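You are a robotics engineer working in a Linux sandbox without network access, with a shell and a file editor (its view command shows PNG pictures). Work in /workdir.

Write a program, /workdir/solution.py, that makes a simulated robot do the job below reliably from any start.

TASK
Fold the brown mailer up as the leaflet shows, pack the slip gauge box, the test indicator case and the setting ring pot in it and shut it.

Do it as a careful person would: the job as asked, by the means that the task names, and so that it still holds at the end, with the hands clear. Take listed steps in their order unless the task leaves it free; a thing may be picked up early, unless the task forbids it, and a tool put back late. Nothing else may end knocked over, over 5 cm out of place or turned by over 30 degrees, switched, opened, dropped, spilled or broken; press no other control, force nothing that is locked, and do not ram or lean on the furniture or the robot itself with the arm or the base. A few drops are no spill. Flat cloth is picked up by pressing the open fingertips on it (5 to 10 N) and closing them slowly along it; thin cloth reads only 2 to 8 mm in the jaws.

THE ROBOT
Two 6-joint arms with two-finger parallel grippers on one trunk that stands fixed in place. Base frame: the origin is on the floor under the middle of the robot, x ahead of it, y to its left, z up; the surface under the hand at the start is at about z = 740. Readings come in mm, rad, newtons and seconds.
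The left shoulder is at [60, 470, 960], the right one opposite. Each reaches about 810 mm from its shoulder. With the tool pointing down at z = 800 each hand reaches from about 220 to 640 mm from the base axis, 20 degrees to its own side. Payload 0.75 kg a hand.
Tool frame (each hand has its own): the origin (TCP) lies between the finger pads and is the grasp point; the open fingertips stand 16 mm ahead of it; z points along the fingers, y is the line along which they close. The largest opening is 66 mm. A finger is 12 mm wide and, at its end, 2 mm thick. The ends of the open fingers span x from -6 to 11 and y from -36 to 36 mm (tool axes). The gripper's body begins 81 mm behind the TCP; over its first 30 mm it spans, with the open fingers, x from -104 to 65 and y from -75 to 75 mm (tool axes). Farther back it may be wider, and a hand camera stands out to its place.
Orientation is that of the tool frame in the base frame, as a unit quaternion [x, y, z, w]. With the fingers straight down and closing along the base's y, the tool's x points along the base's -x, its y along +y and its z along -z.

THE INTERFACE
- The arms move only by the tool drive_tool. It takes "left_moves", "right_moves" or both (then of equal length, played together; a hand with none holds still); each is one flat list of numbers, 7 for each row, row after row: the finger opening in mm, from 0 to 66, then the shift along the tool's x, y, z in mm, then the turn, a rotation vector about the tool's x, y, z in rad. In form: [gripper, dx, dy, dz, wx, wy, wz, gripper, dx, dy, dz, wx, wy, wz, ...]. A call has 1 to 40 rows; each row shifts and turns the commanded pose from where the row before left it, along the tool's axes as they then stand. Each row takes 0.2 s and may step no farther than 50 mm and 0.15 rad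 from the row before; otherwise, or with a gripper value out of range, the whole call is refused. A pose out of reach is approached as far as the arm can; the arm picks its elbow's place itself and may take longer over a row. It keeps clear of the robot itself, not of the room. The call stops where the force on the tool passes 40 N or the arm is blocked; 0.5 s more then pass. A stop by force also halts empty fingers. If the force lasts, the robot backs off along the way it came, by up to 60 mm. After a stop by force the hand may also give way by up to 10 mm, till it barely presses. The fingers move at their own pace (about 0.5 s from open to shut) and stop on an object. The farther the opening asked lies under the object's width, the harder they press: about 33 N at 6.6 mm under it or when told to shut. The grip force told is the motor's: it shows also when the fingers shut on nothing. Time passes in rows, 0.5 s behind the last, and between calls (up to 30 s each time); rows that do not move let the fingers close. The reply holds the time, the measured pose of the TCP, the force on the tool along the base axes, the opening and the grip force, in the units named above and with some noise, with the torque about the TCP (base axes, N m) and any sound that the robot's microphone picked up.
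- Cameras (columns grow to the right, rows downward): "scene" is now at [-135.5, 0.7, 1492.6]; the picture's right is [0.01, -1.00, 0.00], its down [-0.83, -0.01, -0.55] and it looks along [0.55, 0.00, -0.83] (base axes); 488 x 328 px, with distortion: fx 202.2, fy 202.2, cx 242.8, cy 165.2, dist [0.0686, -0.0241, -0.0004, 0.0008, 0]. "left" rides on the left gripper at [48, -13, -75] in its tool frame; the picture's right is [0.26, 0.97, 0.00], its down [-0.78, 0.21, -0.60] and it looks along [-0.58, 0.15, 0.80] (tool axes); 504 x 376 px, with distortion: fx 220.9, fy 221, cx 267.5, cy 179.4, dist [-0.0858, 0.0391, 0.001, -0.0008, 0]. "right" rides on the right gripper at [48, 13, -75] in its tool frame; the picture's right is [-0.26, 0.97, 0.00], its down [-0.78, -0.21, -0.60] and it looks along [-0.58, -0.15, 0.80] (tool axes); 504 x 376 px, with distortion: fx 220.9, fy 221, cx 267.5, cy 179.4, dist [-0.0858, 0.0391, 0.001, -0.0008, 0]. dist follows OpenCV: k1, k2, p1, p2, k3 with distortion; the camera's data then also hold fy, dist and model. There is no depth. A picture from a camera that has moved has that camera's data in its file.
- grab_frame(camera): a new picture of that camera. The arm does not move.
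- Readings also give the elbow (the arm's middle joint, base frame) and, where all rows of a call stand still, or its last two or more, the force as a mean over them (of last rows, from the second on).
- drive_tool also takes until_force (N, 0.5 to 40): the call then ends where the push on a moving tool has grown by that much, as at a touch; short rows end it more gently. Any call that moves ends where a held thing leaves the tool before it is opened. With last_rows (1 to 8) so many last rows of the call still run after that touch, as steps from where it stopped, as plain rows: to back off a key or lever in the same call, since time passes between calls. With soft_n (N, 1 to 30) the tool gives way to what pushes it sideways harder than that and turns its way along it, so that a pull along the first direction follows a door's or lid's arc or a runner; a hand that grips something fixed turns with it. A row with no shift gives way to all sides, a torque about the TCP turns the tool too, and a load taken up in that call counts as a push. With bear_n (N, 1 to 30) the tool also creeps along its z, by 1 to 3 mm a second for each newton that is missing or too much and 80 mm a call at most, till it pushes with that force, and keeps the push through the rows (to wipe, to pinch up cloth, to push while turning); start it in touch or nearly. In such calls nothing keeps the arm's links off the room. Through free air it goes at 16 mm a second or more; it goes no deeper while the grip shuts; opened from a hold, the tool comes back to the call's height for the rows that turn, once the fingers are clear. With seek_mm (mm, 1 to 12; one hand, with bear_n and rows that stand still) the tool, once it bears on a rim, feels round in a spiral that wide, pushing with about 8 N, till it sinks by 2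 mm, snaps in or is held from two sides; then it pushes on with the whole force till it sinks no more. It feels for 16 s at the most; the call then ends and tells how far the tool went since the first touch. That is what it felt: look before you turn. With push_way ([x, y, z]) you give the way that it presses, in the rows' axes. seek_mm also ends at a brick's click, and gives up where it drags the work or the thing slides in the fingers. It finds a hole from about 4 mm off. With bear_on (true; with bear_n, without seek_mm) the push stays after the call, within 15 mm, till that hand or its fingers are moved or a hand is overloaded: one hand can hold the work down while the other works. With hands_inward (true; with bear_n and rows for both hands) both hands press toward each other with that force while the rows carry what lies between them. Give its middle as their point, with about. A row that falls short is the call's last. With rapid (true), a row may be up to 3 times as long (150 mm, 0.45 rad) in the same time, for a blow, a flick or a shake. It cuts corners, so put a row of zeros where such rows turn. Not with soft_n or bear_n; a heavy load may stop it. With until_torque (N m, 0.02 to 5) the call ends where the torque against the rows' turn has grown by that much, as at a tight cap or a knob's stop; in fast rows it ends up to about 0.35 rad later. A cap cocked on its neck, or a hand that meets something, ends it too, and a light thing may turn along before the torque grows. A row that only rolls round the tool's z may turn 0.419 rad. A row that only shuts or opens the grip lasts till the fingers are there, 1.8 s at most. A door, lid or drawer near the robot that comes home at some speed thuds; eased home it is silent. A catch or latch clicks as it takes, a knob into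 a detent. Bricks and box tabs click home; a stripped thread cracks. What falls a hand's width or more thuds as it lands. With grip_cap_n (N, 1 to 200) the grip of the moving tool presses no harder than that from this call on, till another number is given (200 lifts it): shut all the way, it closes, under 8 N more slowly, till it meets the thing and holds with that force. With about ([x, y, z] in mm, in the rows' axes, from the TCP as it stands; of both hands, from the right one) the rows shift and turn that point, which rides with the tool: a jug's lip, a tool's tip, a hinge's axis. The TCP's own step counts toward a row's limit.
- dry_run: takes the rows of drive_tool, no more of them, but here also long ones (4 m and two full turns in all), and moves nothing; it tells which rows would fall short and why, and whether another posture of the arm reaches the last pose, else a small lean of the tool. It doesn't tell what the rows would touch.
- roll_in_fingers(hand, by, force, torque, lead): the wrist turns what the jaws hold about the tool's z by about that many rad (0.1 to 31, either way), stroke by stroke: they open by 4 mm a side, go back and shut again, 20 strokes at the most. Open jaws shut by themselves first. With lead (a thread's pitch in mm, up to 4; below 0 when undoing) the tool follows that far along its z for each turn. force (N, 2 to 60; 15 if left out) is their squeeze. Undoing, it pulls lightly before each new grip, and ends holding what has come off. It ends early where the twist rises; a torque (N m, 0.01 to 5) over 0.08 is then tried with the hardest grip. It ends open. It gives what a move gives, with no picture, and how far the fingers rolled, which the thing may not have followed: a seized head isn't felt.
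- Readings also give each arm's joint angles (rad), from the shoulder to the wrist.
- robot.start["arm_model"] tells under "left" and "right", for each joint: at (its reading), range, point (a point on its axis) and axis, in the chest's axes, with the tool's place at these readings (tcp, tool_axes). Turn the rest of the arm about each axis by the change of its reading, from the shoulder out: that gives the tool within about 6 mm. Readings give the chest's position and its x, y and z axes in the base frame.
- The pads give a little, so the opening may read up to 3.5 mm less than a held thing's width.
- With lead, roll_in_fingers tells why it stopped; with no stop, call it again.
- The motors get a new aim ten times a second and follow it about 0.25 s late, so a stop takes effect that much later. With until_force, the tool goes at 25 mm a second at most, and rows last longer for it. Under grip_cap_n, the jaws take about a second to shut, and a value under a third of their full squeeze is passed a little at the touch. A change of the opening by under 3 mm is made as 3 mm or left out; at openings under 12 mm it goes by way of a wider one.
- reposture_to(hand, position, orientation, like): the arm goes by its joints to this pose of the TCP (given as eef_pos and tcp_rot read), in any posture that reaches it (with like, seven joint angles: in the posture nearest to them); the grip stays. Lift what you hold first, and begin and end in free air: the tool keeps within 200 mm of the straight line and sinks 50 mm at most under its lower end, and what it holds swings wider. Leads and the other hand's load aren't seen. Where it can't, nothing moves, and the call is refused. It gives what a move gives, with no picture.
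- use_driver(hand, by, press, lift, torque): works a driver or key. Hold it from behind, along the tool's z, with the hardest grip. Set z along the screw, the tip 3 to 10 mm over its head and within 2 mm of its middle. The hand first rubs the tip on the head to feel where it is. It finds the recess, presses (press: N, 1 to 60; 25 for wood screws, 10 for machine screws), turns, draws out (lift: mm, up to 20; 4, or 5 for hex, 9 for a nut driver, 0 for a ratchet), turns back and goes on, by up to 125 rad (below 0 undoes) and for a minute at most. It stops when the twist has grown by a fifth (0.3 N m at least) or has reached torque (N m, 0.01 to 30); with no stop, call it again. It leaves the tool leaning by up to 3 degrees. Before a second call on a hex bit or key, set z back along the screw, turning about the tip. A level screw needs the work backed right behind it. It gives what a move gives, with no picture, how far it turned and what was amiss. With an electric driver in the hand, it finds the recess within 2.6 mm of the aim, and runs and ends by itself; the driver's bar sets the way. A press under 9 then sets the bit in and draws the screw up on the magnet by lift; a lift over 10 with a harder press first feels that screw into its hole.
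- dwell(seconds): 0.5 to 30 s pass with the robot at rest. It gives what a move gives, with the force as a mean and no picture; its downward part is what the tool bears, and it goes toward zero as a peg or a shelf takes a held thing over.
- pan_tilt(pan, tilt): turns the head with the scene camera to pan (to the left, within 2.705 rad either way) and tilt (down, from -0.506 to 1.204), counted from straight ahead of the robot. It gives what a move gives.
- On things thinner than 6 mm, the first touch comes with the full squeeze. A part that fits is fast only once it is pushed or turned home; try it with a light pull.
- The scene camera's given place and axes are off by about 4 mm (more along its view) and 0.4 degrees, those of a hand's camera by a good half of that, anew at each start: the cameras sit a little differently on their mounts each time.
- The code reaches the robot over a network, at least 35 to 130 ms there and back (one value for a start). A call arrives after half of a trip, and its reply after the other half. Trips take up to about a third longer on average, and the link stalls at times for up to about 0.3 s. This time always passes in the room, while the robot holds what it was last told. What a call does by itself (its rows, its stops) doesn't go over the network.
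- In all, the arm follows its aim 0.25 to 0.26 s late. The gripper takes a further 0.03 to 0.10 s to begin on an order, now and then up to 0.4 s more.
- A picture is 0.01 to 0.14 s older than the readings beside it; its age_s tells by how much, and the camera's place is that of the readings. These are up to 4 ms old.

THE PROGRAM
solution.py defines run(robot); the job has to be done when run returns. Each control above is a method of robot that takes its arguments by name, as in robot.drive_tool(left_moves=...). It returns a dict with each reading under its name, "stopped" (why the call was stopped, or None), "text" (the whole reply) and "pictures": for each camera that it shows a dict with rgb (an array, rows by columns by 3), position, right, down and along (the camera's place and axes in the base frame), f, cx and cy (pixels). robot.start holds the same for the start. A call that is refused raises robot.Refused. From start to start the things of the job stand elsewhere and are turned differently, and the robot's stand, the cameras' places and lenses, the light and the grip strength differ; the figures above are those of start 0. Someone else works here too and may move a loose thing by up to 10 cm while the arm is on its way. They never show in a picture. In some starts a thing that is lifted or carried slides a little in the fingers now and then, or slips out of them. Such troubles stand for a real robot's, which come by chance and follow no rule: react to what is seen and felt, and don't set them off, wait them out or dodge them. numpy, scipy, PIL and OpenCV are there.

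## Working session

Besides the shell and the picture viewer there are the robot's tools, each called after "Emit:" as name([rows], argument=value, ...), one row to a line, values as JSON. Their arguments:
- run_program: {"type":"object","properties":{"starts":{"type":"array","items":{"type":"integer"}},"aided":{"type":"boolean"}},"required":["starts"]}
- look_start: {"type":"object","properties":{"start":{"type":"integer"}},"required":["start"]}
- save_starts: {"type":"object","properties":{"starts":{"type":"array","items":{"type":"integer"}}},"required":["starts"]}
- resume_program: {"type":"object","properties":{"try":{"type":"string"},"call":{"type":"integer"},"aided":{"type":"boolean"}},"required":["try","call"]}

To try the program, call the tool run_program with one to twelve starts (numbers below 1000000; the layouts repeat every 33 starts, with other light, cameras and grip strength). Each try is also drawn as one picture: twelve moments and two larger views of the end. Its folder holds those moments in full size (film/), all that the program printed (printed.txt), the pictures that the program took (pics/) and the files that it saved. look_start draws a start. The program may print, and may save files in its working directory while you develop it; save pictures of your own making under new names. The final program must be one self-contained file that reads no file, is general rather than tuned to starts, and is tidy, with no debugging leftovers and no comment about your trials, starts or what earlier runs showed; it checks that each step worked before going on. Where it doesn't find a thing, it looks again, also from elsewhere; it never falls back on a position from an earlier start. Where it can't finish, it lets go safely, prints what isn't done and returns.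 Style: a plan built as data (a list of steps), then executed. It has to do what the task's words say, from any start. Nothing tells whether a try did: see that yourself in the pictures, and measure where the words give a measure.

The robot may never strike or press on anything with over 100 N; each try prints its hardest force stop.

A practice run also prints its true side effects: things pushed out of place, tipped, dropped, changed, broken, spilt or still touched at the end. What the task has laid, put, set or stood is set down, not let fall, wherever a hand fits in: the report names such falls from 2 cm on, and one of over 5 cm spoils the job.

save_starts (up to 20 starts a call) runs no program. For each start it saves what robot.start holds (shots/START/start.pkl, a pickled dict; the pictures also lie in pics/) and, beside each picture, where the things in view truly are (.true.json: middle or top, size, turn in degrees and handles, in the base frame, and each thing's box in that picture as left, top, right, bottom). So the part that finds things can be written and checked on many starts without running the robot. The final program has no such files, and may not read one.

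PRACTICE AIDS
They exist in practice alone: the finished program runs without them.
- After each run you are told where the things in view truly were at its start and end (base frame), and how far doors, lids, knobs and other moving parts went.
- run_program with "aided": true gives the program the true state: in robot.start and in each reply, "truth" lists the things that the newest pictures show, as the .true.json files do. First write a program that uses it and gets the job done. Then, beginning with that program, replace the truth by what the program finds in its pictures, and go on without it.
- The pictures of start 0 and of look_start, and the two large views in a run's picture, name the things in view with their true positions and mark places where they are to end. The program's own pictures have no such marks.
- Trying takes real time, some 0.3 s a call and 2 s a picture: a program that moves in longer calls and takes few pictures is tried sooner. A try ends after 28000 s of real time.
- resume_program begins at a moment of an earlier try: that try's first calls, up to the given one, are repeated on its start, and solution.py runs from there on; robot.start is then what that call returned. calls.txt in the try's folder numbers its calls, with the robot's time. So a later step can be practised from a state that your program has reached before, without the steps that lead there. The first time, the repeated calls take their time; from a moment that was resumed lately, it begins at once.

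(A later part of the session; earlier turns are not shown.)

```bash
cd /workdir && cat dev/bot.py && cat dev/model.py && cat dev/lib2.py && cat dev/s1.py && cat dev/e20.py && cat dev/mk.sh dev/pr.sh
```

```text
MASS = [0,0.79,0.32,0.41,0.11,0.85]; COM = [(0,0,0),(20,0,200),(0,0,105),(0,0,50),(0,0,45),(-15,0,-100)]
def axes(h, Ts):
    s = SIDE[h]; return A([-s*Ts[0][:3,2],Ts[1][:3,1],Ts[2][:3,1],-s*Ts[3][:3,2],Ts[4][:3,1],-s*Ts[5][:3,2]])
def grav(h,q):
    Ts = chain(h,q); ax = axes(h,Ts); mc = A([m*app(T,c) for m,T,c in zip(MASS,Ts,COM)])
    M = np.cumsum(MASS[::-1])[::-1]; S = np.cumsum(mc[::-1],0)[::-1]-M[:,None]*A([T[:3,3] for T in Ts])
    return (np.cross(S/1000,[0,0,-9.81])*ax).sum(1)
def lag(h,q,s):
    G = grav(h,q)
    return (A([1.0,0,8,0,0,1.0])+A([0,2.3,0,10,8,40])*G - s*(A([1.7,5,6.4,3.8,4,2.2])+A([0,1.1,0,0,0,0])*np.abs(G)))/1000
def give(h,q,f):
    Ts = chain(h,q); p = app(Ts[-1],TIP); J = np.cross(axes(h,Ts),(p-A([t[:3,3] for t in Ts]))/1000)
    return A([15,3.3,3.8,10,7,40])/1000*(J@f)
TIP = A([3,0,16.])
def tool(p, z, x, tip=TIP):
    z = unit(z); R = frame(z, np.cross(z,x)); return pose(R, A(p,float)-R@tip)
def dirv(az, el): return A([np.cos(D(az))*np.cos(D(el)), np.sin(D(az))*np.cos(D(el)), -np.sin(D(el))])
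def lowtip(z,x,g):
    return A([3, -g/2 if (tool([0,0,0],z,x)[:3,:3]@[0,1,0])[2] > 0 else g/2, 16.])
class Bot:
    def __init__(s, robot):
        s.robot = robot; s.r = robot.start; s.log = []; s.n = 0; s.off = OFF; s.B = B0
        s.g = {h: float(np.clip(s.r[h+'_grip_width'],0,66)) for h in SIDE}
        s.truth = {}; s.note(s.r); s.pics = []
        s.s = {h: np.zeros(6) for h in SIDE}; s.trim = {h: np.zeros(6) for h in SIDE}
        s.qd = {h: s.q(h) for h in SIDE}; s.qv = dict(s.qd); s.f = {h: np.zeros(3) for h in SIDE}; s.cmd = {h: fk(h,s.qd[h]-lag(h,s.qd[h],0)) for h in SIDE}
    def sync(s,h):
        T = s.cmd[h]; s.call('reposture_to', hand=h, position=T[:3,3].tolist(), orientation=Rot.from_matrix(T[:3,:3]).as_quat().tolist(), like=np.insert(s.q(h),2,0).tolist())
    def note(s, r):
        for t in r.get('truth') or []: s.truth[t['name'].replace('brown mailer ','')] = t
        s.fresh = [t['name'].replace('brown mailer ','') for t in r.get('truth') or []]
    def q(s,h):
        q = qof(s.r,h); T = fk(h,q); T[:3,3] = s.r[h+'_eef_pos']; q2 = ik(h,T,q)
        return q if q2 is None or np.abs(q2-q).max()>0.006 else q2
    def T(s,h): return fk(h,s.q(h)+s.off[h])
    def goal(s,h): return fk(h,s.qd[h]+s.off[h])
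    def F(s,h): return A(s.r.get(h+'_mean force', s.r[h+'_wrist_force']))
    def call(s, name, **k):
        r = getattr(s.robot, name)(**k); s.n += 1; s.note(r)
        if 'left_eef_pos' in r: s.r = r
        s.log.append((s.n, name, k, {a:b for a,b in r.items() if a!='pictures'}, {h:s.cmd[h].copy() for h in SIDE}))
        return r
    def grab(s, cam, tag=''):
        p = s.call('grab_frame', camera=cam)['pictures'][cam]
        p = dict(p, cam=cam, tag=tag, n=s.n, r={a:b for a,b in s.r.items() if a!='pictures'}, truth=dict(s.truth), fresh=s.fresh); s.pics.append(p)
        return p
    def mv(s, L=None, R=None, gl=None, gr=None, step=34., turn=0.11, settle=0, **k):
        """waypoints: T or (T, force) or (T, force, grip), in frame s.B"""
        for h,g in (('left',gl),('right',gr)):
            if g is not None: s.g[h] = g
        paths = {}
        for h,Ws in (('left',L),('right',R)):
            if Ws is None: continue
            paths[h] = []; g = s.g[h]
            for w in (Ws if isinstance(Ws,list) else [Ws]):
                w = w if isinstance(w,tuple) else (w,(0,0,0))
                if len(w)>2: g = w[2]
                paths[h].append((s.B@w[0], s.B[:3,:3]@A(w[1],float), g))
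        n = max(len(p) for p in paths.values()); rows = {h: [] for h in paths}; cur = {h: (s.goal(h),s.f[h],s.g[h]) for h in paths}; ends = {h: [] for h in paths}
        for h in paths: paths[h] += [paths[h][-1]]*(n-len(paths[h]))
        for i in range(n):
            m = 1
            for h in paths:
                d = inv(cur[h][0])@paths[h][i][0]
                m = max(m, int(np.ceil(np.linalg.norm(d[:3,3])/step-1e-6)), int(np.ceil(np.linalg.norm(logr(d[:3,:3]))/turn-1e-6)), int(np.ceil(np.linalg.norm(cur[h][1]-paths[h][i][1])/4-1e-6)))
            t = 0
            while t < 1-1e-9:
                for k2 in range(5):
                    u = min(1,t+1/m/2**k2); Q = {h: ik(h,interp(cur[h][0],paths[h][i][0],u),s.qd[h]) for h in paths}
                    for h in paths:
                        if Q[h] is None: raise RuntimeError('unreachable %s %s'%(h,interp(cur[h][0],paths[h][i][0],u)[:3,3]))
                    if max(np.abs(Q[h]-s.off[h]-s.qd[h]).max() for h in paths) < 0.25: break
                t = u
                for h in paths:
                    f = cur[h][1]*(1-t)+paths[h][i][1]*t; s.g[h] = cur[h][2]*(1-t)+paths[h][i][2]*t; q = Q[h]-s.off[h]
                    if (q<QLO).any() or (q>QHI).any(): raise RuntimeError('limit %s %s'%(h,np.round(q,2).tolist()))
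                    if abs(q[4])<0.12 and k2: print('singular',s.n,h,np.round(q,2).tolist())
                    qv = q+give(h,q,f); s.s[h] = np.clip(s.s[h]+(qv-s.qv[h])/0.002,-1,1); s.qd[h] = q; s.qv[h] = qv; s.f[h] = f
                    Tc = fk(h, qv-lag(h,q,s.s[h])+s.trim[h]); d = inv(s.cmd[h])@Tc; s.cmd[h] = Tc
                    rows[h].append([s.g[h], *d[:3,3], *logr(d[:3,:3])]); ends[h].append(Tc)
            for h in paths: cur[h] = paths[h][i]
        for h in paths:
            rows[h] += [[s.g[h],0,0,0,0,0,0]]*settle; ends[h] += [s.cmd[h]]*settle
        N = len(next(iter(rows.values())))
        for i in range(0, N, 40):
            for h in paths: s.cmd[h] = ends[h][min(i+40,N)-1]
            r = s.call('drive_tool', **{h+'_moves': [float(x) for row in rows[h][i:i+40] for x in row] for h in paths}, **k)
            for l in r['text'].split('\n'):
                if 'out of reach' in l: raise RuntimeError(l)
            if r['stopped']:
                if 'until_force' not in k: raise RuntimeError(r['stopped'][:200])
                for h in paths: s.qv[h] = s.qd[h] = s.q(h); s.cmd[h] = fk(h,s.qd[h]); s.s[h] *= 0; s.f[h] = np.zeros(3)
                break
        return r
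    def learn(s,h,gain=1.0): s.trim[h] += gain*(s.qd[h]-s.q(h))
    def ang(s): return {''.join(w[0] for w in n.split())+('t' if n=='lid' else ''): (round(t['now']) if abs(t['now'])>5 else t['now']) for n,t in s.truth.items() if 'now' in t and abs(t['now'])>0.25 and n in s.fresh}
    def now(s,n,d=0): return s.truth[n]['now'] if n in s.truth else d
    def box(s):
        t = s.truth['brown mailer']; return pose(Rz(D(t['yaw'])), [*t['centre'][:2], 740])
    def st(b, tag, h, tip=TIP):
        T = inv(b.B)@b.T(h); C = inv(b.B)@b.goal(h); t = b.truth.get('brown mailer'); Bn = inv(b.B)@b.box()
        snd = [l for l in b.r['text'].split('\n') if 'icrophone' in l or 'sound' in l or 'hear' in l or 'click' in l]
        print(f"{b.n:3d} {tag:7s} {h[0]} {app(T,tip)} e{app(T,tip)-app(C,tip)} F{b.B[:3,:3].T@b.F(h)} g{b.r[h+'_grip_width']} box{Bn[:2,3]} {np.degrees(logr(Bn[:3,:3])[2]):.0f} t{t['tilt']}", ' '.join(f'{k}={v}' for k,v in b.ang().items()), snd or '')
    def save(s): pickle.dump(dict(log=s.log, pics=s.pics), open('log.pkl','wb'))
def run(robot):
    b = Bot(robot)
    try: main(b)
    except Exception as e: print('ERR',repr(e))
    finally:
        b.save(); print('\n'*3+' '*2500)
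def hinge(p, ax, a):
    R = rotv(unit(ax)*D(a)); return pose(R, A(p,float)-R@A(p,float))
def mirror(P): return P+[(-x,y) for x,y in P[::-1] if x]
PAN = {'base': (None,None,None,mirror([(98,-56.5),(98,56.5)])),
 'fw': ('base',(0,-56.5),(-1,0),mirror([(0,-99.3),(7.4,-102.5),(10.5,-109.6),(95,-109.6),(95,-56.5)])),
 'bw': ('base',(0,56.5),(1,0),mirror([(95,56.5),(95,109.5)])),
 'lid': ('bw',(0,109.5),(1,0),mirror([(87,109.5),(87,219)])),
 'tuck': ('lid',(0,219),(1,0),mirror([(82,219),(82,246),(80.5,253),(76.5,259.5),(70.5,263.7),(63,265)]))}
for n,s in (('l',-1),('r',1)):
    m = lambda P,t=1: [(s*x,t*y) for x,y in P]
    ear = [(95,58),(146.4,62),(146.4,92),(123,105.2),(95,108)]
    PAN[n+'fe'] = ('fw',(95*s,0),(0,-s),m(ear,-1)); PAN[n+'be'] = ('bw',(95*s,0),(0,-s),m(ear))
    PAN[n+'lw'] = ('lid',(87*s,0),(0,-s),m([(87,112),(99,115.7),(106,121.4),(114,130),(122,142),(130.5,158),(130.5,197.5),(87,212)]))
    PAN[n+'ow'] = ('base',(98.3*s,0),(0,-s),m([(98.3,-54.5),(151.3,-54.5),(151.3,54.5),(98.3,54.5)]))
    PAN[n+'wt'] = (n+'ow',(151.3*s,0),(0,-s),m([(151.3,-54),(158.2,-54),(158.2,54),(151.3,54)]))
    PAN[n+'iw'] = (n+'wt',(158.2*s,0),(0,-s),m([(158.2,-54),(208.5,-51),(208.5,-40),(211,-39),(211,-20),(208.5,-19),(208.5,19),(211,20),(211,39),(208.5,40),(208.5,51),(158.2,54)]))
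def frames(ang):
    F = {}
    for n,(par,p,ax,_) in PAN.items(): F[n] = np.eye(4) if par is None else F[par]@hinge((*p,1.5),(*ax,0),ang.get(n,0))
    return F
UP = A([0,0,1.]); HAND = {-1:'left',1:'right'}
def M(b,h,W,g=None,**k): return b.mv(W,None,g,None,**k) if h=='left' else b.mv(None,W,None,g,**k)
def MM(b,h,W,V,**k): return b.mv(W,V,**k) if h=='left' else b.mv(V,W,**k)
def sh(T,d): return pose(None,d)@T
def now(b,h): return inv(b.B)@b.goal(h)
def aim(p,az,el,roll=0,tip=TIP,s=1):
    """tool points along (az,el); roll 0 = camera underneath; s=-1 mirrors in x"""
    az = az if s>0 else 180-az; z = dirv(az,el); return tool([s*p[0],p[1],p[2]],z,rotv(z*D(roll*s))@dirv(az,el+90),tip)
def lower(az,el,roll,g,s=1): return A([3,-g/2*np.sign(aim((0,0,0),az,el,roll,s=s)[2,1]),16.])
def park(b,s,g=0): return aim((190,-60,170),170,65,0,s=s)
def press(b,s,p,az=180,el=60,roll=0,f=20,up=60):
    H = aim(p,az,el,roll,s=s); M(b,HAND[s],[sh(H,up*UP),sh(H,8*UP)],0); M(b,HAND[s],[H,(H,-f*UP)],step=4); return H
def unpress(b,s,up=60):
    H = now(b,HAND[s]); M(b,HAND[s],[H,sh(H,up*UP)])
def crease_inner(b,s,top=95,P=7):
    h = HAND[s]; g = 30; o = (180,85,90); low = lower(*o,g,s)
    d = lambda a: A([s*np.cos(D(a)),0,np.sin(D(a))]); R = lambda r,a,dz=0: aim((155+r*np.cos(D(a)),0,dz+r*np.sin(D(a))),*o,low,s)
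    MM(b,h,R(62,0,110),aim((20,0,110),170,58,s=-s),**{'gl' if s<0 else 'gr':g}); b.grab(h)
    H = press(b,-s,(0,0,3),170,58); b.st('hold',HAND[-s]); b.B = b.box()
    M(b,h,[R(62,0,20),R(58,0,5)],g,step=25); b.st('near',h,low); b.learn(h)
    M(b,h,[R(57,0),(R(57,0),-3*UP),(R(53.5,0),-P*d(0)-3*UP)],step=3); b.st('push',h,low)
    for aa in (range(0,31,5),range(35,61,5),range(65,top+1,5)):
        M(b,h,[(R(54,a,0.5+a/20),-P*d(a)) for a in aa]); b.st(f'a{aa[-1]}',h,low)
    M(b,h,[R(56,top,5),R(58,70,5),R(60,45,5),R(75,45,5),R(110,70)]); b.st('off',h,low); unpress(b,-s,100)
def toward(b,h,p,el,B=None):
    """pose (box frame) leaning toward the own shoulder"""
    B = b.B if B is None else B; d = B[:3,:3].T@(app(B,p)-[60,470*SIDE[h],0]); return aim(p,np.degrees(np.arctan2(d[1],d[0])),el)
def drag2(b,G,pl,pr,f=7):
    n = 2+int(np.linalg.norm(logr((inv(b.B)@G)[:3,:3]))/0.08); Bs = [interp(b.B,G,i/n) for i in range(n+1)]; W = {}
    for h,p in (('left',pl),('right',pr)):
        p = A([*p,3.]); R0 = (b.B@aim(p,90*(1-SIDE[h])+(D(-90)-logr(b.B[:3,:3])[2])*57.3,62))[:3,:3]
        P = [app(B,p) for B in Bs]; T = [inv(b.B)@pose(R0,q-R0@TIP) for q in P]; v = [b.B[:3,:3].T@unit(q1-q0) for q0,q1 in zip(P,P[1:])]
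        W[h] = ([sh(T[0],90*UP),sh(T[0],8*UP)],[T[0],(T[0],-f*UP)],[(t,-f*UP+0.45*f*u) for t,u in zip(T[1:],v)]+[(T[-1],-f*UP)],[T[-1],sh(T[-1],100*UP)])
    for i,st in enumerate((34,4,12,34)): b.mv(W['left'][i],W['right'][i],0,0,step=st); b.st(f'drag{i}','left'); b.st('','right')
    b.B = b.box()
def pry(b,h,H,az,r,top,P=6,g=30,roll=90,off=0,back=15):
    """friction lift about hinge point H; the edge lies toward azimuth az"""
    o = (az+180,85,roll); low = lower(*o,g); d = lambda a: dirv(az,-a); R = lambda r,a,dz=0: aim(A(H)+r*d(a)+dz*UP,*o,low)
    M(b,h,[R(r+9,0,20),R(r+5,0,5)],g,step=25); b.st('near',h,low); b.learn(h)
    M(b,h,[R(r+4,0),(R(r+4,0),-3*UP),(R(r,0),-P*d(0)-3*UP)],step=3); b.st('push',h,low)
    st = 5*54/r
    for aa in np.array_split(np.linspace(0,top,int(top/st)+1),3):
        M(b,h,[(R(r,a,0.5),-P*d(a)) for a in aa]); b.st(f'a{aa[-1]:.0f}',h,low)
    M(b,h,[(R(r+min(top-a,25)*0.2,a),-P*d(a)*max(0,1-(top-a)/25)) for a in np.arange(top,back,-2*st)]+[R(r+25,back)]); b.st('off',h,low)
def spot(ang,n,u,root='base'):
    F = frames(ang); return app(inv(F[root])@F[n],[*u,0][:3])
def lift(b,h,H,az,r,top,P=6,T=2,g=30,roll=90,el=(85,85),back=20,st=6,dr=0):
    """friction lift about hinge point H; the edge lies toward azimuth az"""
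    low = lower(az+180,85,roll,g); d = lambda a: dirv(az,-a); H = A(H,float)
    R = lambda r,a,dz=0: aim(H+r*d(a)+dz*UP,az+180,np.interp(a,[8,top],el),roll,low); tip = lambda: app(inv(b.B)@b.T(h),low)
    M(b,h,[R(r+9,0,20),R(r+5,0,5)],g,step=25); b.st('near',h,low); b.learn(h)
    M(b,h,[R(r+4,0),(R(r+4,0),-3*UP),(R(r,0),-P*d(0)-4*UP)],step=3); b.st('push',h,low)
    H += tip()-H-r*d(0)
    F = lambda a: -P*np.interp(a,[25,60],[1,.6])*d(a)+T*np.interp(a,[0,15,25],[0,1,.8])*d(a+90)
    M(b,h,[(R(r-dr*a/top,a),F(a)) for a in np.r_[0,st/3,np.arange(st,top+1,st)]],step=40); b.st('top',h,low)
    M(b,h,[(R(r+max(0,back+10-a)*.3,a),F(a)*np.clip((a-back-10)/20,0,1)) for a in np.arange(top-st,back-1,-st)]+[R(r+25,back)]); b.st('off',h,low)
def jpath(b,h,T,n=8,T0=None):
    q0 = b.qd[h]+b.off[h] if T0 is None else ik(h,b.B@T0); q1 = ik(h,b.B@T)
    if q1 is None: raise RuntimeError('unreachable goal %s'%h)
    return [inv(b.B)@fk(h,q0+(q1-q0)*(i+1)/n) for i in range(n)]
def hold(b,h,H,f=18,via=()):
    M(b,h,[*via,sh(H,8*UP)],0); M(b,h,[H,(H,-f*UP)],step=4); b.st('hold',h); return H
def open_up(b):
    h='left'
    b.mv(aim((24,-125,110),90,85,-90),aim((10,85,80),240,48),30,0); b.grab('right')
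    press(b,1,(10,85,3),240,48,0,f=20); b.st('hold','right'); b.B = b.box()
    lift(b,h,(24,56.5,0),270,166,66,P=10,T=2.3,roll=-90,el=(85,66),dr=1,st=6.5); b.grab('right'); b.st('rest',h)
    a=b.now('back wall',24); e=max(a+8,32)
    def G(a,e,r=23):
        F=frames(dict(bw=a,fw=e-a)); return inv(F['bw'])@F['fw']@aim((45-(r-23)*.47,-56.5-r,1.5),65,0,-90)
    M(b,h,[G(a,e,75),G(a,e)],34); b.st('at',h); M(b,h,G(a,e),0,settle=4); b.st('shut',h)
    unpress(b,1,50); M(b,'right',aim((120,130,150),240,48)); b.grab('right'); b.st('free',h)
    for p in ([(a*.7,40),(a*.3,50)],[(0,60),(0,72)],[(0,55),(0,42)]):
        M(b,h,[G(*x) for x in p]); b.st(str(p[-1]),h)
    M(b,h,G(0,42),25,settle=2); M(b,h,G(0,42,100)); b.grab('right'); b.st('end',h)
def tuck(b):
    h='right'; b.B=b.box(); a=b.now('back wall',22)
    def G(a,e,r=22):
        F=frames(dict(bw=a,tuck=e-a)); return F['tuck']@aim((45,219+r,1.5),270,0,90)
    M(b,h,[aim((70,290,170),260,35,90),G(a,a+6,72)],30); b.grab(h); M(b,h,G(a,a+6)); b.st('at',h); M(b,h,G(a,a+6),0,settle=4); b.st('shut',h)
    for p in ([(a*.7,45),(a*.3,60),(0,80),(0,105)],[(0,80),(0,50)]):
        M(b,h,[G(*x) for x in p]); b.st(str(p[-1]),h)
    M(b,h,[G(10,60),G(a,a+50)]); M(b,h,G(a,a+50),25,settle=2); M(b,h,G(a,a+50,90)); b.grab('right'); b.st('end',h)
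def back(b,top=150,wait=15):
    h='right'; b.B=b.box(); a0=b.now('back wall',21); o=(90,48,-90)
    def R(a,r=None,off=0):
        r=r or np.interp(a,[45,80,115,135],[140,100,50,42]); return aim(spot(dict(bw=a),'bw',(30,56.5+r,-off)),245,np.interp(a,[85,150],[20,60]))
    b.mv([aim((0,-90,110),75,48,-90),aim((0,-30,70),75,48,-90)],[aim((50,300,130),245,20),aim((60,260,45),245,20)],0,0); b.grab(h)
    H=hold(b,'left',aim((0,-30,3),75,48,-90))
    M(b,h,[aim((32,195,36),245,20)]); b.st('under',h)
    for aa in ((30,40,50),(60,70,80),(90,100,110),(120,)):
        M(b,h,[R(a) for a in aa]); b.st(f'a{aa[-1]}',h)
    b.mv([H,sh(H,-130*H[:3,2]),aim((-30,-230,120),70,45,-90)],R(120)); b.st('left',h)
    for aa in ((125,130),(140,top)):
        M(b,h,[R(a) for a in aa]); b.st(f'a{aa[-1]}',h)
    b.call('dwell',seconds=wait); b.st('held',h)
    M(b,h,[R(a,42) for a in (135,120,105,90)]+[R(80,42,15),aim((90,160,90),245,35)]); b.grab(h); b.st('rest',h)
def front(b,top=150,wait=15):
    h='left'; b.B=b.box(); o=(175,50,90)
    def R(a,r=None,off=0):
        r=r or np.interp(a,[90,115,135],[44,46,38]); return aim(spot(dict(fw=a),'fw',(30,-56.5-r,-off)),70,np.interp(a,[60,150],[38,60]))
    M(b,'right',aim((210,130,110),245,45)); b.mv(aim((10,-150,60),70,40),jpath(b,'right',aim((205,10,100),*o)),0,0); b.mv(aim((20,-125,12),70,40),aim((145,5,45),*o)); b.grab(h)
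    H=aim((112,5,3),*o); M(b,'right',[sh(H,8*UP)]); M(b,'right',[H,(H,-18*UP)],step=4); b.st('hold','right')
    M(b,h,aim((30,-92,6),70,40)); b.st('under',h)
    for aa in ((30,45,60),(75,90,105),(120,)):
        M(b,h,[R(a) for a in aa]); b.st(f'a{aa[-1]}',h)
    b.mv(R(120),[H,sh(H,-110*H[:3,2])]); b.st('left',h)
    for aa in ((125,130),(140,top)):
        M(b,h,[R(a) for a in aa]); b.st(f'a{aa[-1]}',h)
    b.call('dwell',seconds=wait); b.st('held',h)
    M(b,h,[R(a,38) for a in (135,120,105,90)]+[R(80,38,15),aim((0,-150,110),70,45)]); b.grab(h); b.st('rest',h)
def main(b):
    b.sync('left'); b.sync('right'); b.grab('right'); b.B = b.box()
    open_up(b); tuck(b); back(b); front(b)
#!/bin/bash
cd /workdir; cat dev/base.py dev/bot.py dev/model.py dev/cal24.py dev/lib2.py "$@" > solution.py; python3 -m py_compile solution.py
#!/bin/bash
d=$(ls -d /workdir/runs/* | tail -1); echo $d; grep -v '^ *$' $d/printed.txt | cut -c1-${1:-220}
```

```bash
cd /workdir && dev/pr.sh; cat runs/036_start24/calls.txt | cut -c1-100 | sed -n 45,75p; ls runs/036_start24 runs/036_start24/film; ls start0/pics; cat dev/cal24.py dev/fake.py dev/coll.py
```

```text
/workdir/runs/036_start24
  7 hold    r [ 7.6 85.1  6.3] e[-2.4  0.1  3.3] F[-1.3  0.5 26.5] g0.0 box[-1.4 -0.3] 0 t0  
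  8 near    l [  23.8 -114.3    5. ] e[-0.2  0.2 -0. ] F[-0.1 -3.7  1.8] g30.0 box[0. 0.] 0 t0  
  9 push    l [  24.1 -107.6   -0.1] e[ 0.1  1.9 -0.1] F[  0.7 -13.4   4.4] g32.0 box[0. 0.] 0 t0  
 10 top     l [ 22.7 -12.4 150.6] e[-1.3 -1.   1.1] F[  0.7 -10.1   7.9] g30.4 box[ 0.2 31.4] 0 t62 fw=8 bw=62 row=2.3 lt=0.3 
 11 off     l [  23.8 -119.4   65.2] e[-0.3  1.7 -0.1] F[ 0.7  4.9 -0.5] g30.0 box[0.3 4.5] 0 t22 fw=1.0 bw=22 row=2.3 lt=0.4 
 12 rest    l [  23.9 -104.5   67.5] e[-0.1  1.8 -0.1] F[ 0.7  4.9 -0.5] g30.0 box[0.3 4.5] 0 t22 fw=1.0 bw=22 row=2.3 lt=0.4 
 13 at      l [ 47.7 -67.3  57.8] e[2.7 0.7 2.3] F[ 0.2 -2.6  1.5] g33.9 box[0.3 4.5] 0 t22 fw=1.0 bw=22 row=2.4 lt=0.4 
 14 shut    l [ 46.9 -65.5  58.1] e[1.9 2.5 2.6] F[ 0.3 -5.1  3.7] g2.0 box[0.  5.8] 0 t24 fw=6 bw=24 row=2.6 lt=0.4 
 17 free    l [ 47.2 -64.8  58.2] e[2.2 3.2 2.7] F[-0.1 -1.8  2. ] g2.0 box[0.5 6.7] 0 t24 fw=6 bw=23 row=1.6 low=1.5 lt=0.4 
 18 (6.51, 50) l [ 46.7 -67.3  36.2] e[1.7 3.3 4.3] F[ 1.5 -4.2  2.6] g2.7 box[-0.5  5. ] 0 t10 fw=34 bw=23 row=1.5 low=1.5 lt=0.4 
 19 (0, 72) l [ 46.9 -61.   26.4] e[1.9 2.6 3. ] F[ 0.8 -3.3  2.8] g2.7 box[0.3 4.5] 1 t2 fw=65 bw=23 row=1.0 low=1.0 lt=0.3 
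 20 (0, 42) l [ 46.4 -71.6  19.8] e[1.4 2.  2.9] F[0.4 1.  1. ] g2.0 box[0.2 2.2] 0 t2 fw=39 bw=23 row=0.8 
 23 end     l [   9.1 -127.2   70.5] e[0.2 3.6 2.1] F[-1.   3.4 -2.3] g25.0 box[-0.3  1.4] 0 t0 fw=30 bw=23 row=0.7 low=0.8 
 26 at      r [ 44.3 224.4  76.7] e[-0.7 -0.6  0.2] F[-5.2  2.9 -2.5] g30.0 box[0. 0.] 0 t0 fw=30 bw=23 row=0.7 low=0.8 
 27 shut    r [ 43.9 224.3  77.8] e[-1.1 -0.6  1.2] F[-4.9  2.7 -0.5] g2.0 box[0. 0.] 0 t0 fw=30 tf=3.7 bw=24 row=0.7 low=0.8 lt=0.4 
 28 (0, 105) r [ 43.7 212.   23.5] e[-1.3 -1.3  0.7] F[ 1.6 -0.8  1.6] g2.3 box[-2.9  2.9] 0 t24 fw=30 tf=102 bw=24 row=0.7 low=0.7 lt=0.6 
 29 (0, 50) r [ 45.5 235.1  18.8] e[0.5 2.  0.4] F[ 3.1 -1.9  1.5] g2.0 box[0.5 6.7] 0 t24 fw=30 tf=50 bw=24 row=0.7 low=0.7 lt=0.4 
 33 end     r [ 45.1 232.9 151.1] e[ 0.1  1.3 -0.9] F[ 0.   0.4 -1.3] g25.0 box[-0.9  0.5] 0 t0 fw=30 tf=50 bw=24 row=0.7 low=0.6 lt=0.3 
 37 hold    l [  1.9 -29.    2.4] e[ 1.9  1.  -0.6] F[ 0.1 -1.2 18.9] g0.0 box[0. 0.] 0 t0 fw=30 tf=50 bw=24 row=0.7 low=0.6 lt=0.3 
 38 under   r [ 30.4 194.6  37.3] e[-1.6 -0.4  1.3] F[-0.5  0.3  1.4] g0.0 box[0. 0.] 0 t0 fw=30 tf=50 bw=24 row=0.7 low=0.6 lt=0.3 
 39 a50     r [ 28.6 146.9 103.1] e[-1.4  2.9 -0.3] F[-2.9  2.2 -2.9] g0.0 box[0. 0.] 0 t0 fw=30 tf=50 bw=48 row=0.7 low=0.6 lt=4.6 
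 40 a80     r [27.9 82.2 99.4] e[-2.1  6.9 -0.4] F[1.3 1.6 1.6] g0.0 box[0. 0.] 0 t0 fw=30 tf=50 bw=74 row=0.7 low=0.6 lt=7 
 41 a110    r [25.9 49.5 56.1] e[-4.1 11.2  0.4] F[ 0.1  2.6 -0.7] g0.0 box[0. 0.] 0 t0 fw=30 tf=50 bw=100 row=0.7 low=0.6 lt=3.1 
 42 a120    r [24.8 44.7 47.7] e[-5.2 10.9  3.9] F[1.5 2.7 0. ] g0.0 box[0. 0.] 0 t0 fw=30 tf=50 bw=108 row=0.7 low=0.6 lt=1.5 
 43 left    r [26.3 35.1 48.5] e[-3.7  1.3  4.7] F[-0.8 -0.5 -2. ] g0.0 box[-10.5 -71.9] -18 t0 fw=29 tf=50 bw=54 low=0.3 
 44 a130    r [28.4 30.1 39.1] e[-1.6  0.7  2.9] F[ 0.1  0.6 -1.2] g0.0 box[-12.4 -78.9] -19 t0 fw=29 tf=50 bw=54 low=0.3 
 45 a150    r [27.  24.9 25.4] e[-3.   4.   1.6] F[3.9 1.1 1.1] g0.0 box[ -31.5 -116.4] -22 t1 fw=29 tf=60 bw=50 lt=1.2 lfe=0.6 
 46 held    r [26.6 22.2 23.7] e[-3.4  1.3 -0.1] F[1.9 0.7 2. ] g0.0 box[ -35.9 -121.9] -23 t1 fw=29 tf=58 bw=49 lt=1.2 
 48 rest    r [ 88.  161.3  90.2] e[-2.   1.3  0.2] F[-2.3  0.7 -2.9] g0.0 box[ -36.4 -122.8] -24 t1 fw=29 tf=50 bw=48 lt=0.8 lfe=0.8 
ERR RuntimeError("right hand out of reach, approached as far as the arm can: row 37 (row 37: the arm would meet the robot's body; short by 4.0 mm and 0.052 rad)")
45 70.4 s grab_frame
46 74.3 s drive_tool
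47 74.5 s grab_frame
48 75.5 s drive_tool
49 77.3 s drive_tool
50 80.8 s drive_tool
51 83.2 s drive_tool
52 84.9 s drive_tool
53 86.3 s drive_tool
54 87.4 s drive_tool
55 87.5 s grab_frame
56 91.6 s drive_tool
57 91.8 s grab_frame
58 92.8 s drive_tool
59 94.9 s drive_tool
60 96.1 s drive_tool
61 97.6 s drive_tool
62 98.9 s drive_tool
63 100.2 s drive_tool
64 101.0 s drive_tool
65 104.3 s drive_tool
66 105.4 s drive_tool
67 106.4 s drive_tool
68 122.1 s dwell
69 125.3 s drive_tool
70 125.5 s grab_frame
71 128.6 s drive_tool
72 136.7 s drive_tool
runs/036_start24:
calls.txt
film
film.png
log.pkl
pics
printed.txt
solution.py

runs/036_start24/film:
00_32s.png
01_41s.png
02_53s.png
03_59s.png
04_69s.png
05_74s.png
06_86s.png
07_92s.png
08_104s.png
09_122s.png
10_137s.png
11_137s.png
000_left.json
000_left.png
000_right.json
000_right.png
000_scene.json
000_scene.png
OFF = {'left': D(A([0,0.75,-1.09,-0.64,1.55,0.09])), 'right': D(A([0.52,0.12,-0.02,-1.1,-0.35,-2.35]))}
B0 = pose(Rz(D(-87.3)),[348,-95.7,740])
"""offline check of solution.py: kinematics/limits only"""
import sys,pickle,numpy as np
ns={}; exec(open('/workdir/solution.py').read(),ns); globals().update({k:v for k,v in ns.items() if k[0]!='_'})
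class Fake:
    def __init__(s,run,n):
        L=pickle.load(open(f'/workdir/runs/{run}/log.pkl','rb'))['log']; s.start={}; [s.start.update(l[3]) for l in L[:n+1 or None]]; s.T={h:Tof(s.start,h) for h in SIDE}; s.q={h:qof(s.start,h) for h in SIDE}; s.rows=0
    def rep(s):
        r=dict(s.start,stopped=None,text='',pictures={c:{} for c in('left','right','scene')})
        for h in SIDE:
            q=ik(h,s.T[h],s.q[h])
            if q is None: raise RuntimeError('cmd unreachable')
            s.q[h]=q; r[h+'_joint angles']=np.insert(q,2,0); r[h+'_eef_pos']=s.T[h][:3,3]; r[h+'_tcp_rot']=Rot.from_matrix(s.T[h][:3,:3]).as_quat()
        return r
    def drive_tool(s,**k):
        for h in SIDE:
            for row in np.reshape(k.get(h+'_moves',[]),(-1,7)):
                assert np.linalg.norm(row[1:4])<=50 and np.linalg.norm(row[4:])<=0.15,(h,row)
                s.T[h]=s.T[h]@pose(rotv(row[4:]),row[1:4]); s.rep()
        return s.rep()
    def __getattr__(s,n): return lambda **k: s.rep()
import io,contextlib,traceback
import collections
b=Bot(Fake(sys.argv[1],int(sys.argv[2])))
if len(sys.argv)>3:
    x,y,a=map(float,sys.argv[3:6]); b.box=lambda: pose(Rz(D(a)),[x,y,740])
b.now=lambda n,d=0: d
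try:
    o=io.StringIO()
    with contextlib.redirect_stdout(o): main(b)
    print('ok',b.n,'calls',[l for l in o.getvalue().split('\n') if 'singular' in l][:3])
except Exception as e: print(''.join(traceback.format_exc().splitlines(True)[-12:]),b.n)
import os; _d=os.path.dirname(os.path.abspath(__file__))
for _f in ('base.py','bot.py','model.py'): exec(open(_d+'/'+_f).read())
from scipy.ndimage import distance_transform_edt as edt, map_coordinates
from scipy.spatial import cKDTree
SD={}
for n,(_,_,_,P) in PAN.items():
    im=np.zeros((900,900),np.uint8); cv2.fillPoly(im,[np.round((A(P)+450)*16).astype(np.int32)],1,shift=4); SD[n]=edt(im==0)
def loft(a,b,st=5):
    (x0,x1,y0,y1,z0),(X0,X1,Y0,Y1,z1)=a,b; out=[]; n=int(abs(z1-z0)/st)+1
    for i,t in enumerate(np.linspace(0,1,n+1)):
        xa,xb,ya,yb,z=A(a)*(1-t)+A(b)*t
        X,Y=np.meshgrid(np.linspace(xa,xb,int(abs(xb-xa)/st)+2),np.linspace(ya,yb,int(abs(yb-ya)/st)+2)); m=np.ones(X.shape,bool)
        if 0<i<n: m[1:-1,1:-1]=0
        out.append(np.c_[X[m],Y[m],0*X[m]+z])
    return np.vstack(out)
FING=np.vstack([loft((-2,8,0,2,16),(-21,16,2,22,-32),3),loft((-21,16,2,22,-32),(-29,19,4,26,-55)),loft((-29,19,4,26,-55),(-30,20,4,30,-81))])
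BODY={'rail':loft((-38,29,-75,75,-81),(-38,29,-75,75,-105),7),'block':loft((-104,0,-26,26,-100),(-104,0,-26,26,-160),7),'cam':loft((29,65,-30,30,-72),(29,65,-30,30,-111),7),'body':loft((-35,35,-40,40,-105),(-35,35,-40,40,-225),8)}
def parts(g,skip=12):
    F=FING[FING[:,2]<16-skip]
    return dict(BODY,fp=F+[0,g/2,0],fm=(F+[0,g/2,0])*[1,-1,1])
B0=pose(Rz(D(-90)),[385,-20,740])
def clear(T,g,ang,skip=12,B=B0,other=None,ign=(),BT=np.eye(4)):
    """min clearance of the gripper (box frame) -> sorted [(d,part,what)]"""
    F=frames(ang); out=[]
    for k,P in parts(g,skip).items():
        W=app(T,P); best=(W[:,2].min(),k,'table'); Wb=app(B,W)
        ds=np.hypot(np.maximum(Wb[:,0]-178,0),np.maximum(Wb[:,2]-865,0)).min(); best=min(best,(ds,k,'stand'))
        for n in PAN:
            if n in ign: continue
            Q=app(inv(BT@F[n]),W); d=np.hypot(map_coordinates(SD[n],[Q[:,1]+450,Q[:,0]+450],order=0,mode='nearest'),np.maximum(np.abs(Q[:,2]-1.5)-1.5,0)).min()
            best=min(best,(d,k,n))
        if other is not None: best=min(best,(other.query(W)[0].min(),k,'other'))
        out.append(best)
    return sorted(out)
def cloud(T,g): return cKDTree(app(T,np.vstack(list(parts(g,0).values()))))
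def reach(h,T,B=B0):
    q=ik(h,B@T)
    if q is None: return -1,None
    return min((q-QLO).min(),(QHI-q).min(),q[2]-0.8,q[4]-0.1),q
def show(tag,h,T,g,ang,**k):
    c=clear(T,g,ang,**k); m,q=reach(h,T,k.get('B',B0))
    print(f"{tag:10s} m={m:.2f} q={None if q is None else np.round(q,1).tolist()}",' '.join(f'{p}/{w}={d:.0f}' for d,p,w in c[:3]))
exec(open(_d+'/lib2.py').read())
def touch(ang,names,u,R,g=0,tip=TIP):
    F=frames(ang)[names[0]]; T=pose(R,app(F,[*u,0])-R@tip); P=np.vstack(list(parts(g,-1).values())); Q=app(inv(F)@T,P)
    ins=np.zeros(len(Q),bool)
    for n in names: ins|=map_coordinates(SD[n],[Q[:,1]+450,Q[:,0]+450],order=0,mode='nearest')==0
    ins&=Q[:,2]<40
    k=np.argmax(np.where(ins,Q[:,2],-1e9)); return sh(T,-Q[k,2]*F[:3,2]),Q[k]
def search(h,p,angs,azs,els,rolls=range(-150,151,30),g=0,n=5,B=B0,skip=25,ign=(),mm=0.15,**k):
    res=[]
    for az in azs:
      for el in els:
        for roll in rolls:
          T=aim(p,az,el,roll); m,q=reach(h,T,B)
          if m<mm: continue
          c=min(min(x for x in clear(T,g,a,B=B,skip=skip,ign=ign,**k) if x[2]!='table' or x[1][0]!='f') for a in angs); res.append((round(c[0]),az,el,roll,round(float(m),2),'/'.join(c[1:])))
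    print(h,p,*sorted(res)[::-1][:n],sep='\n  ')
```

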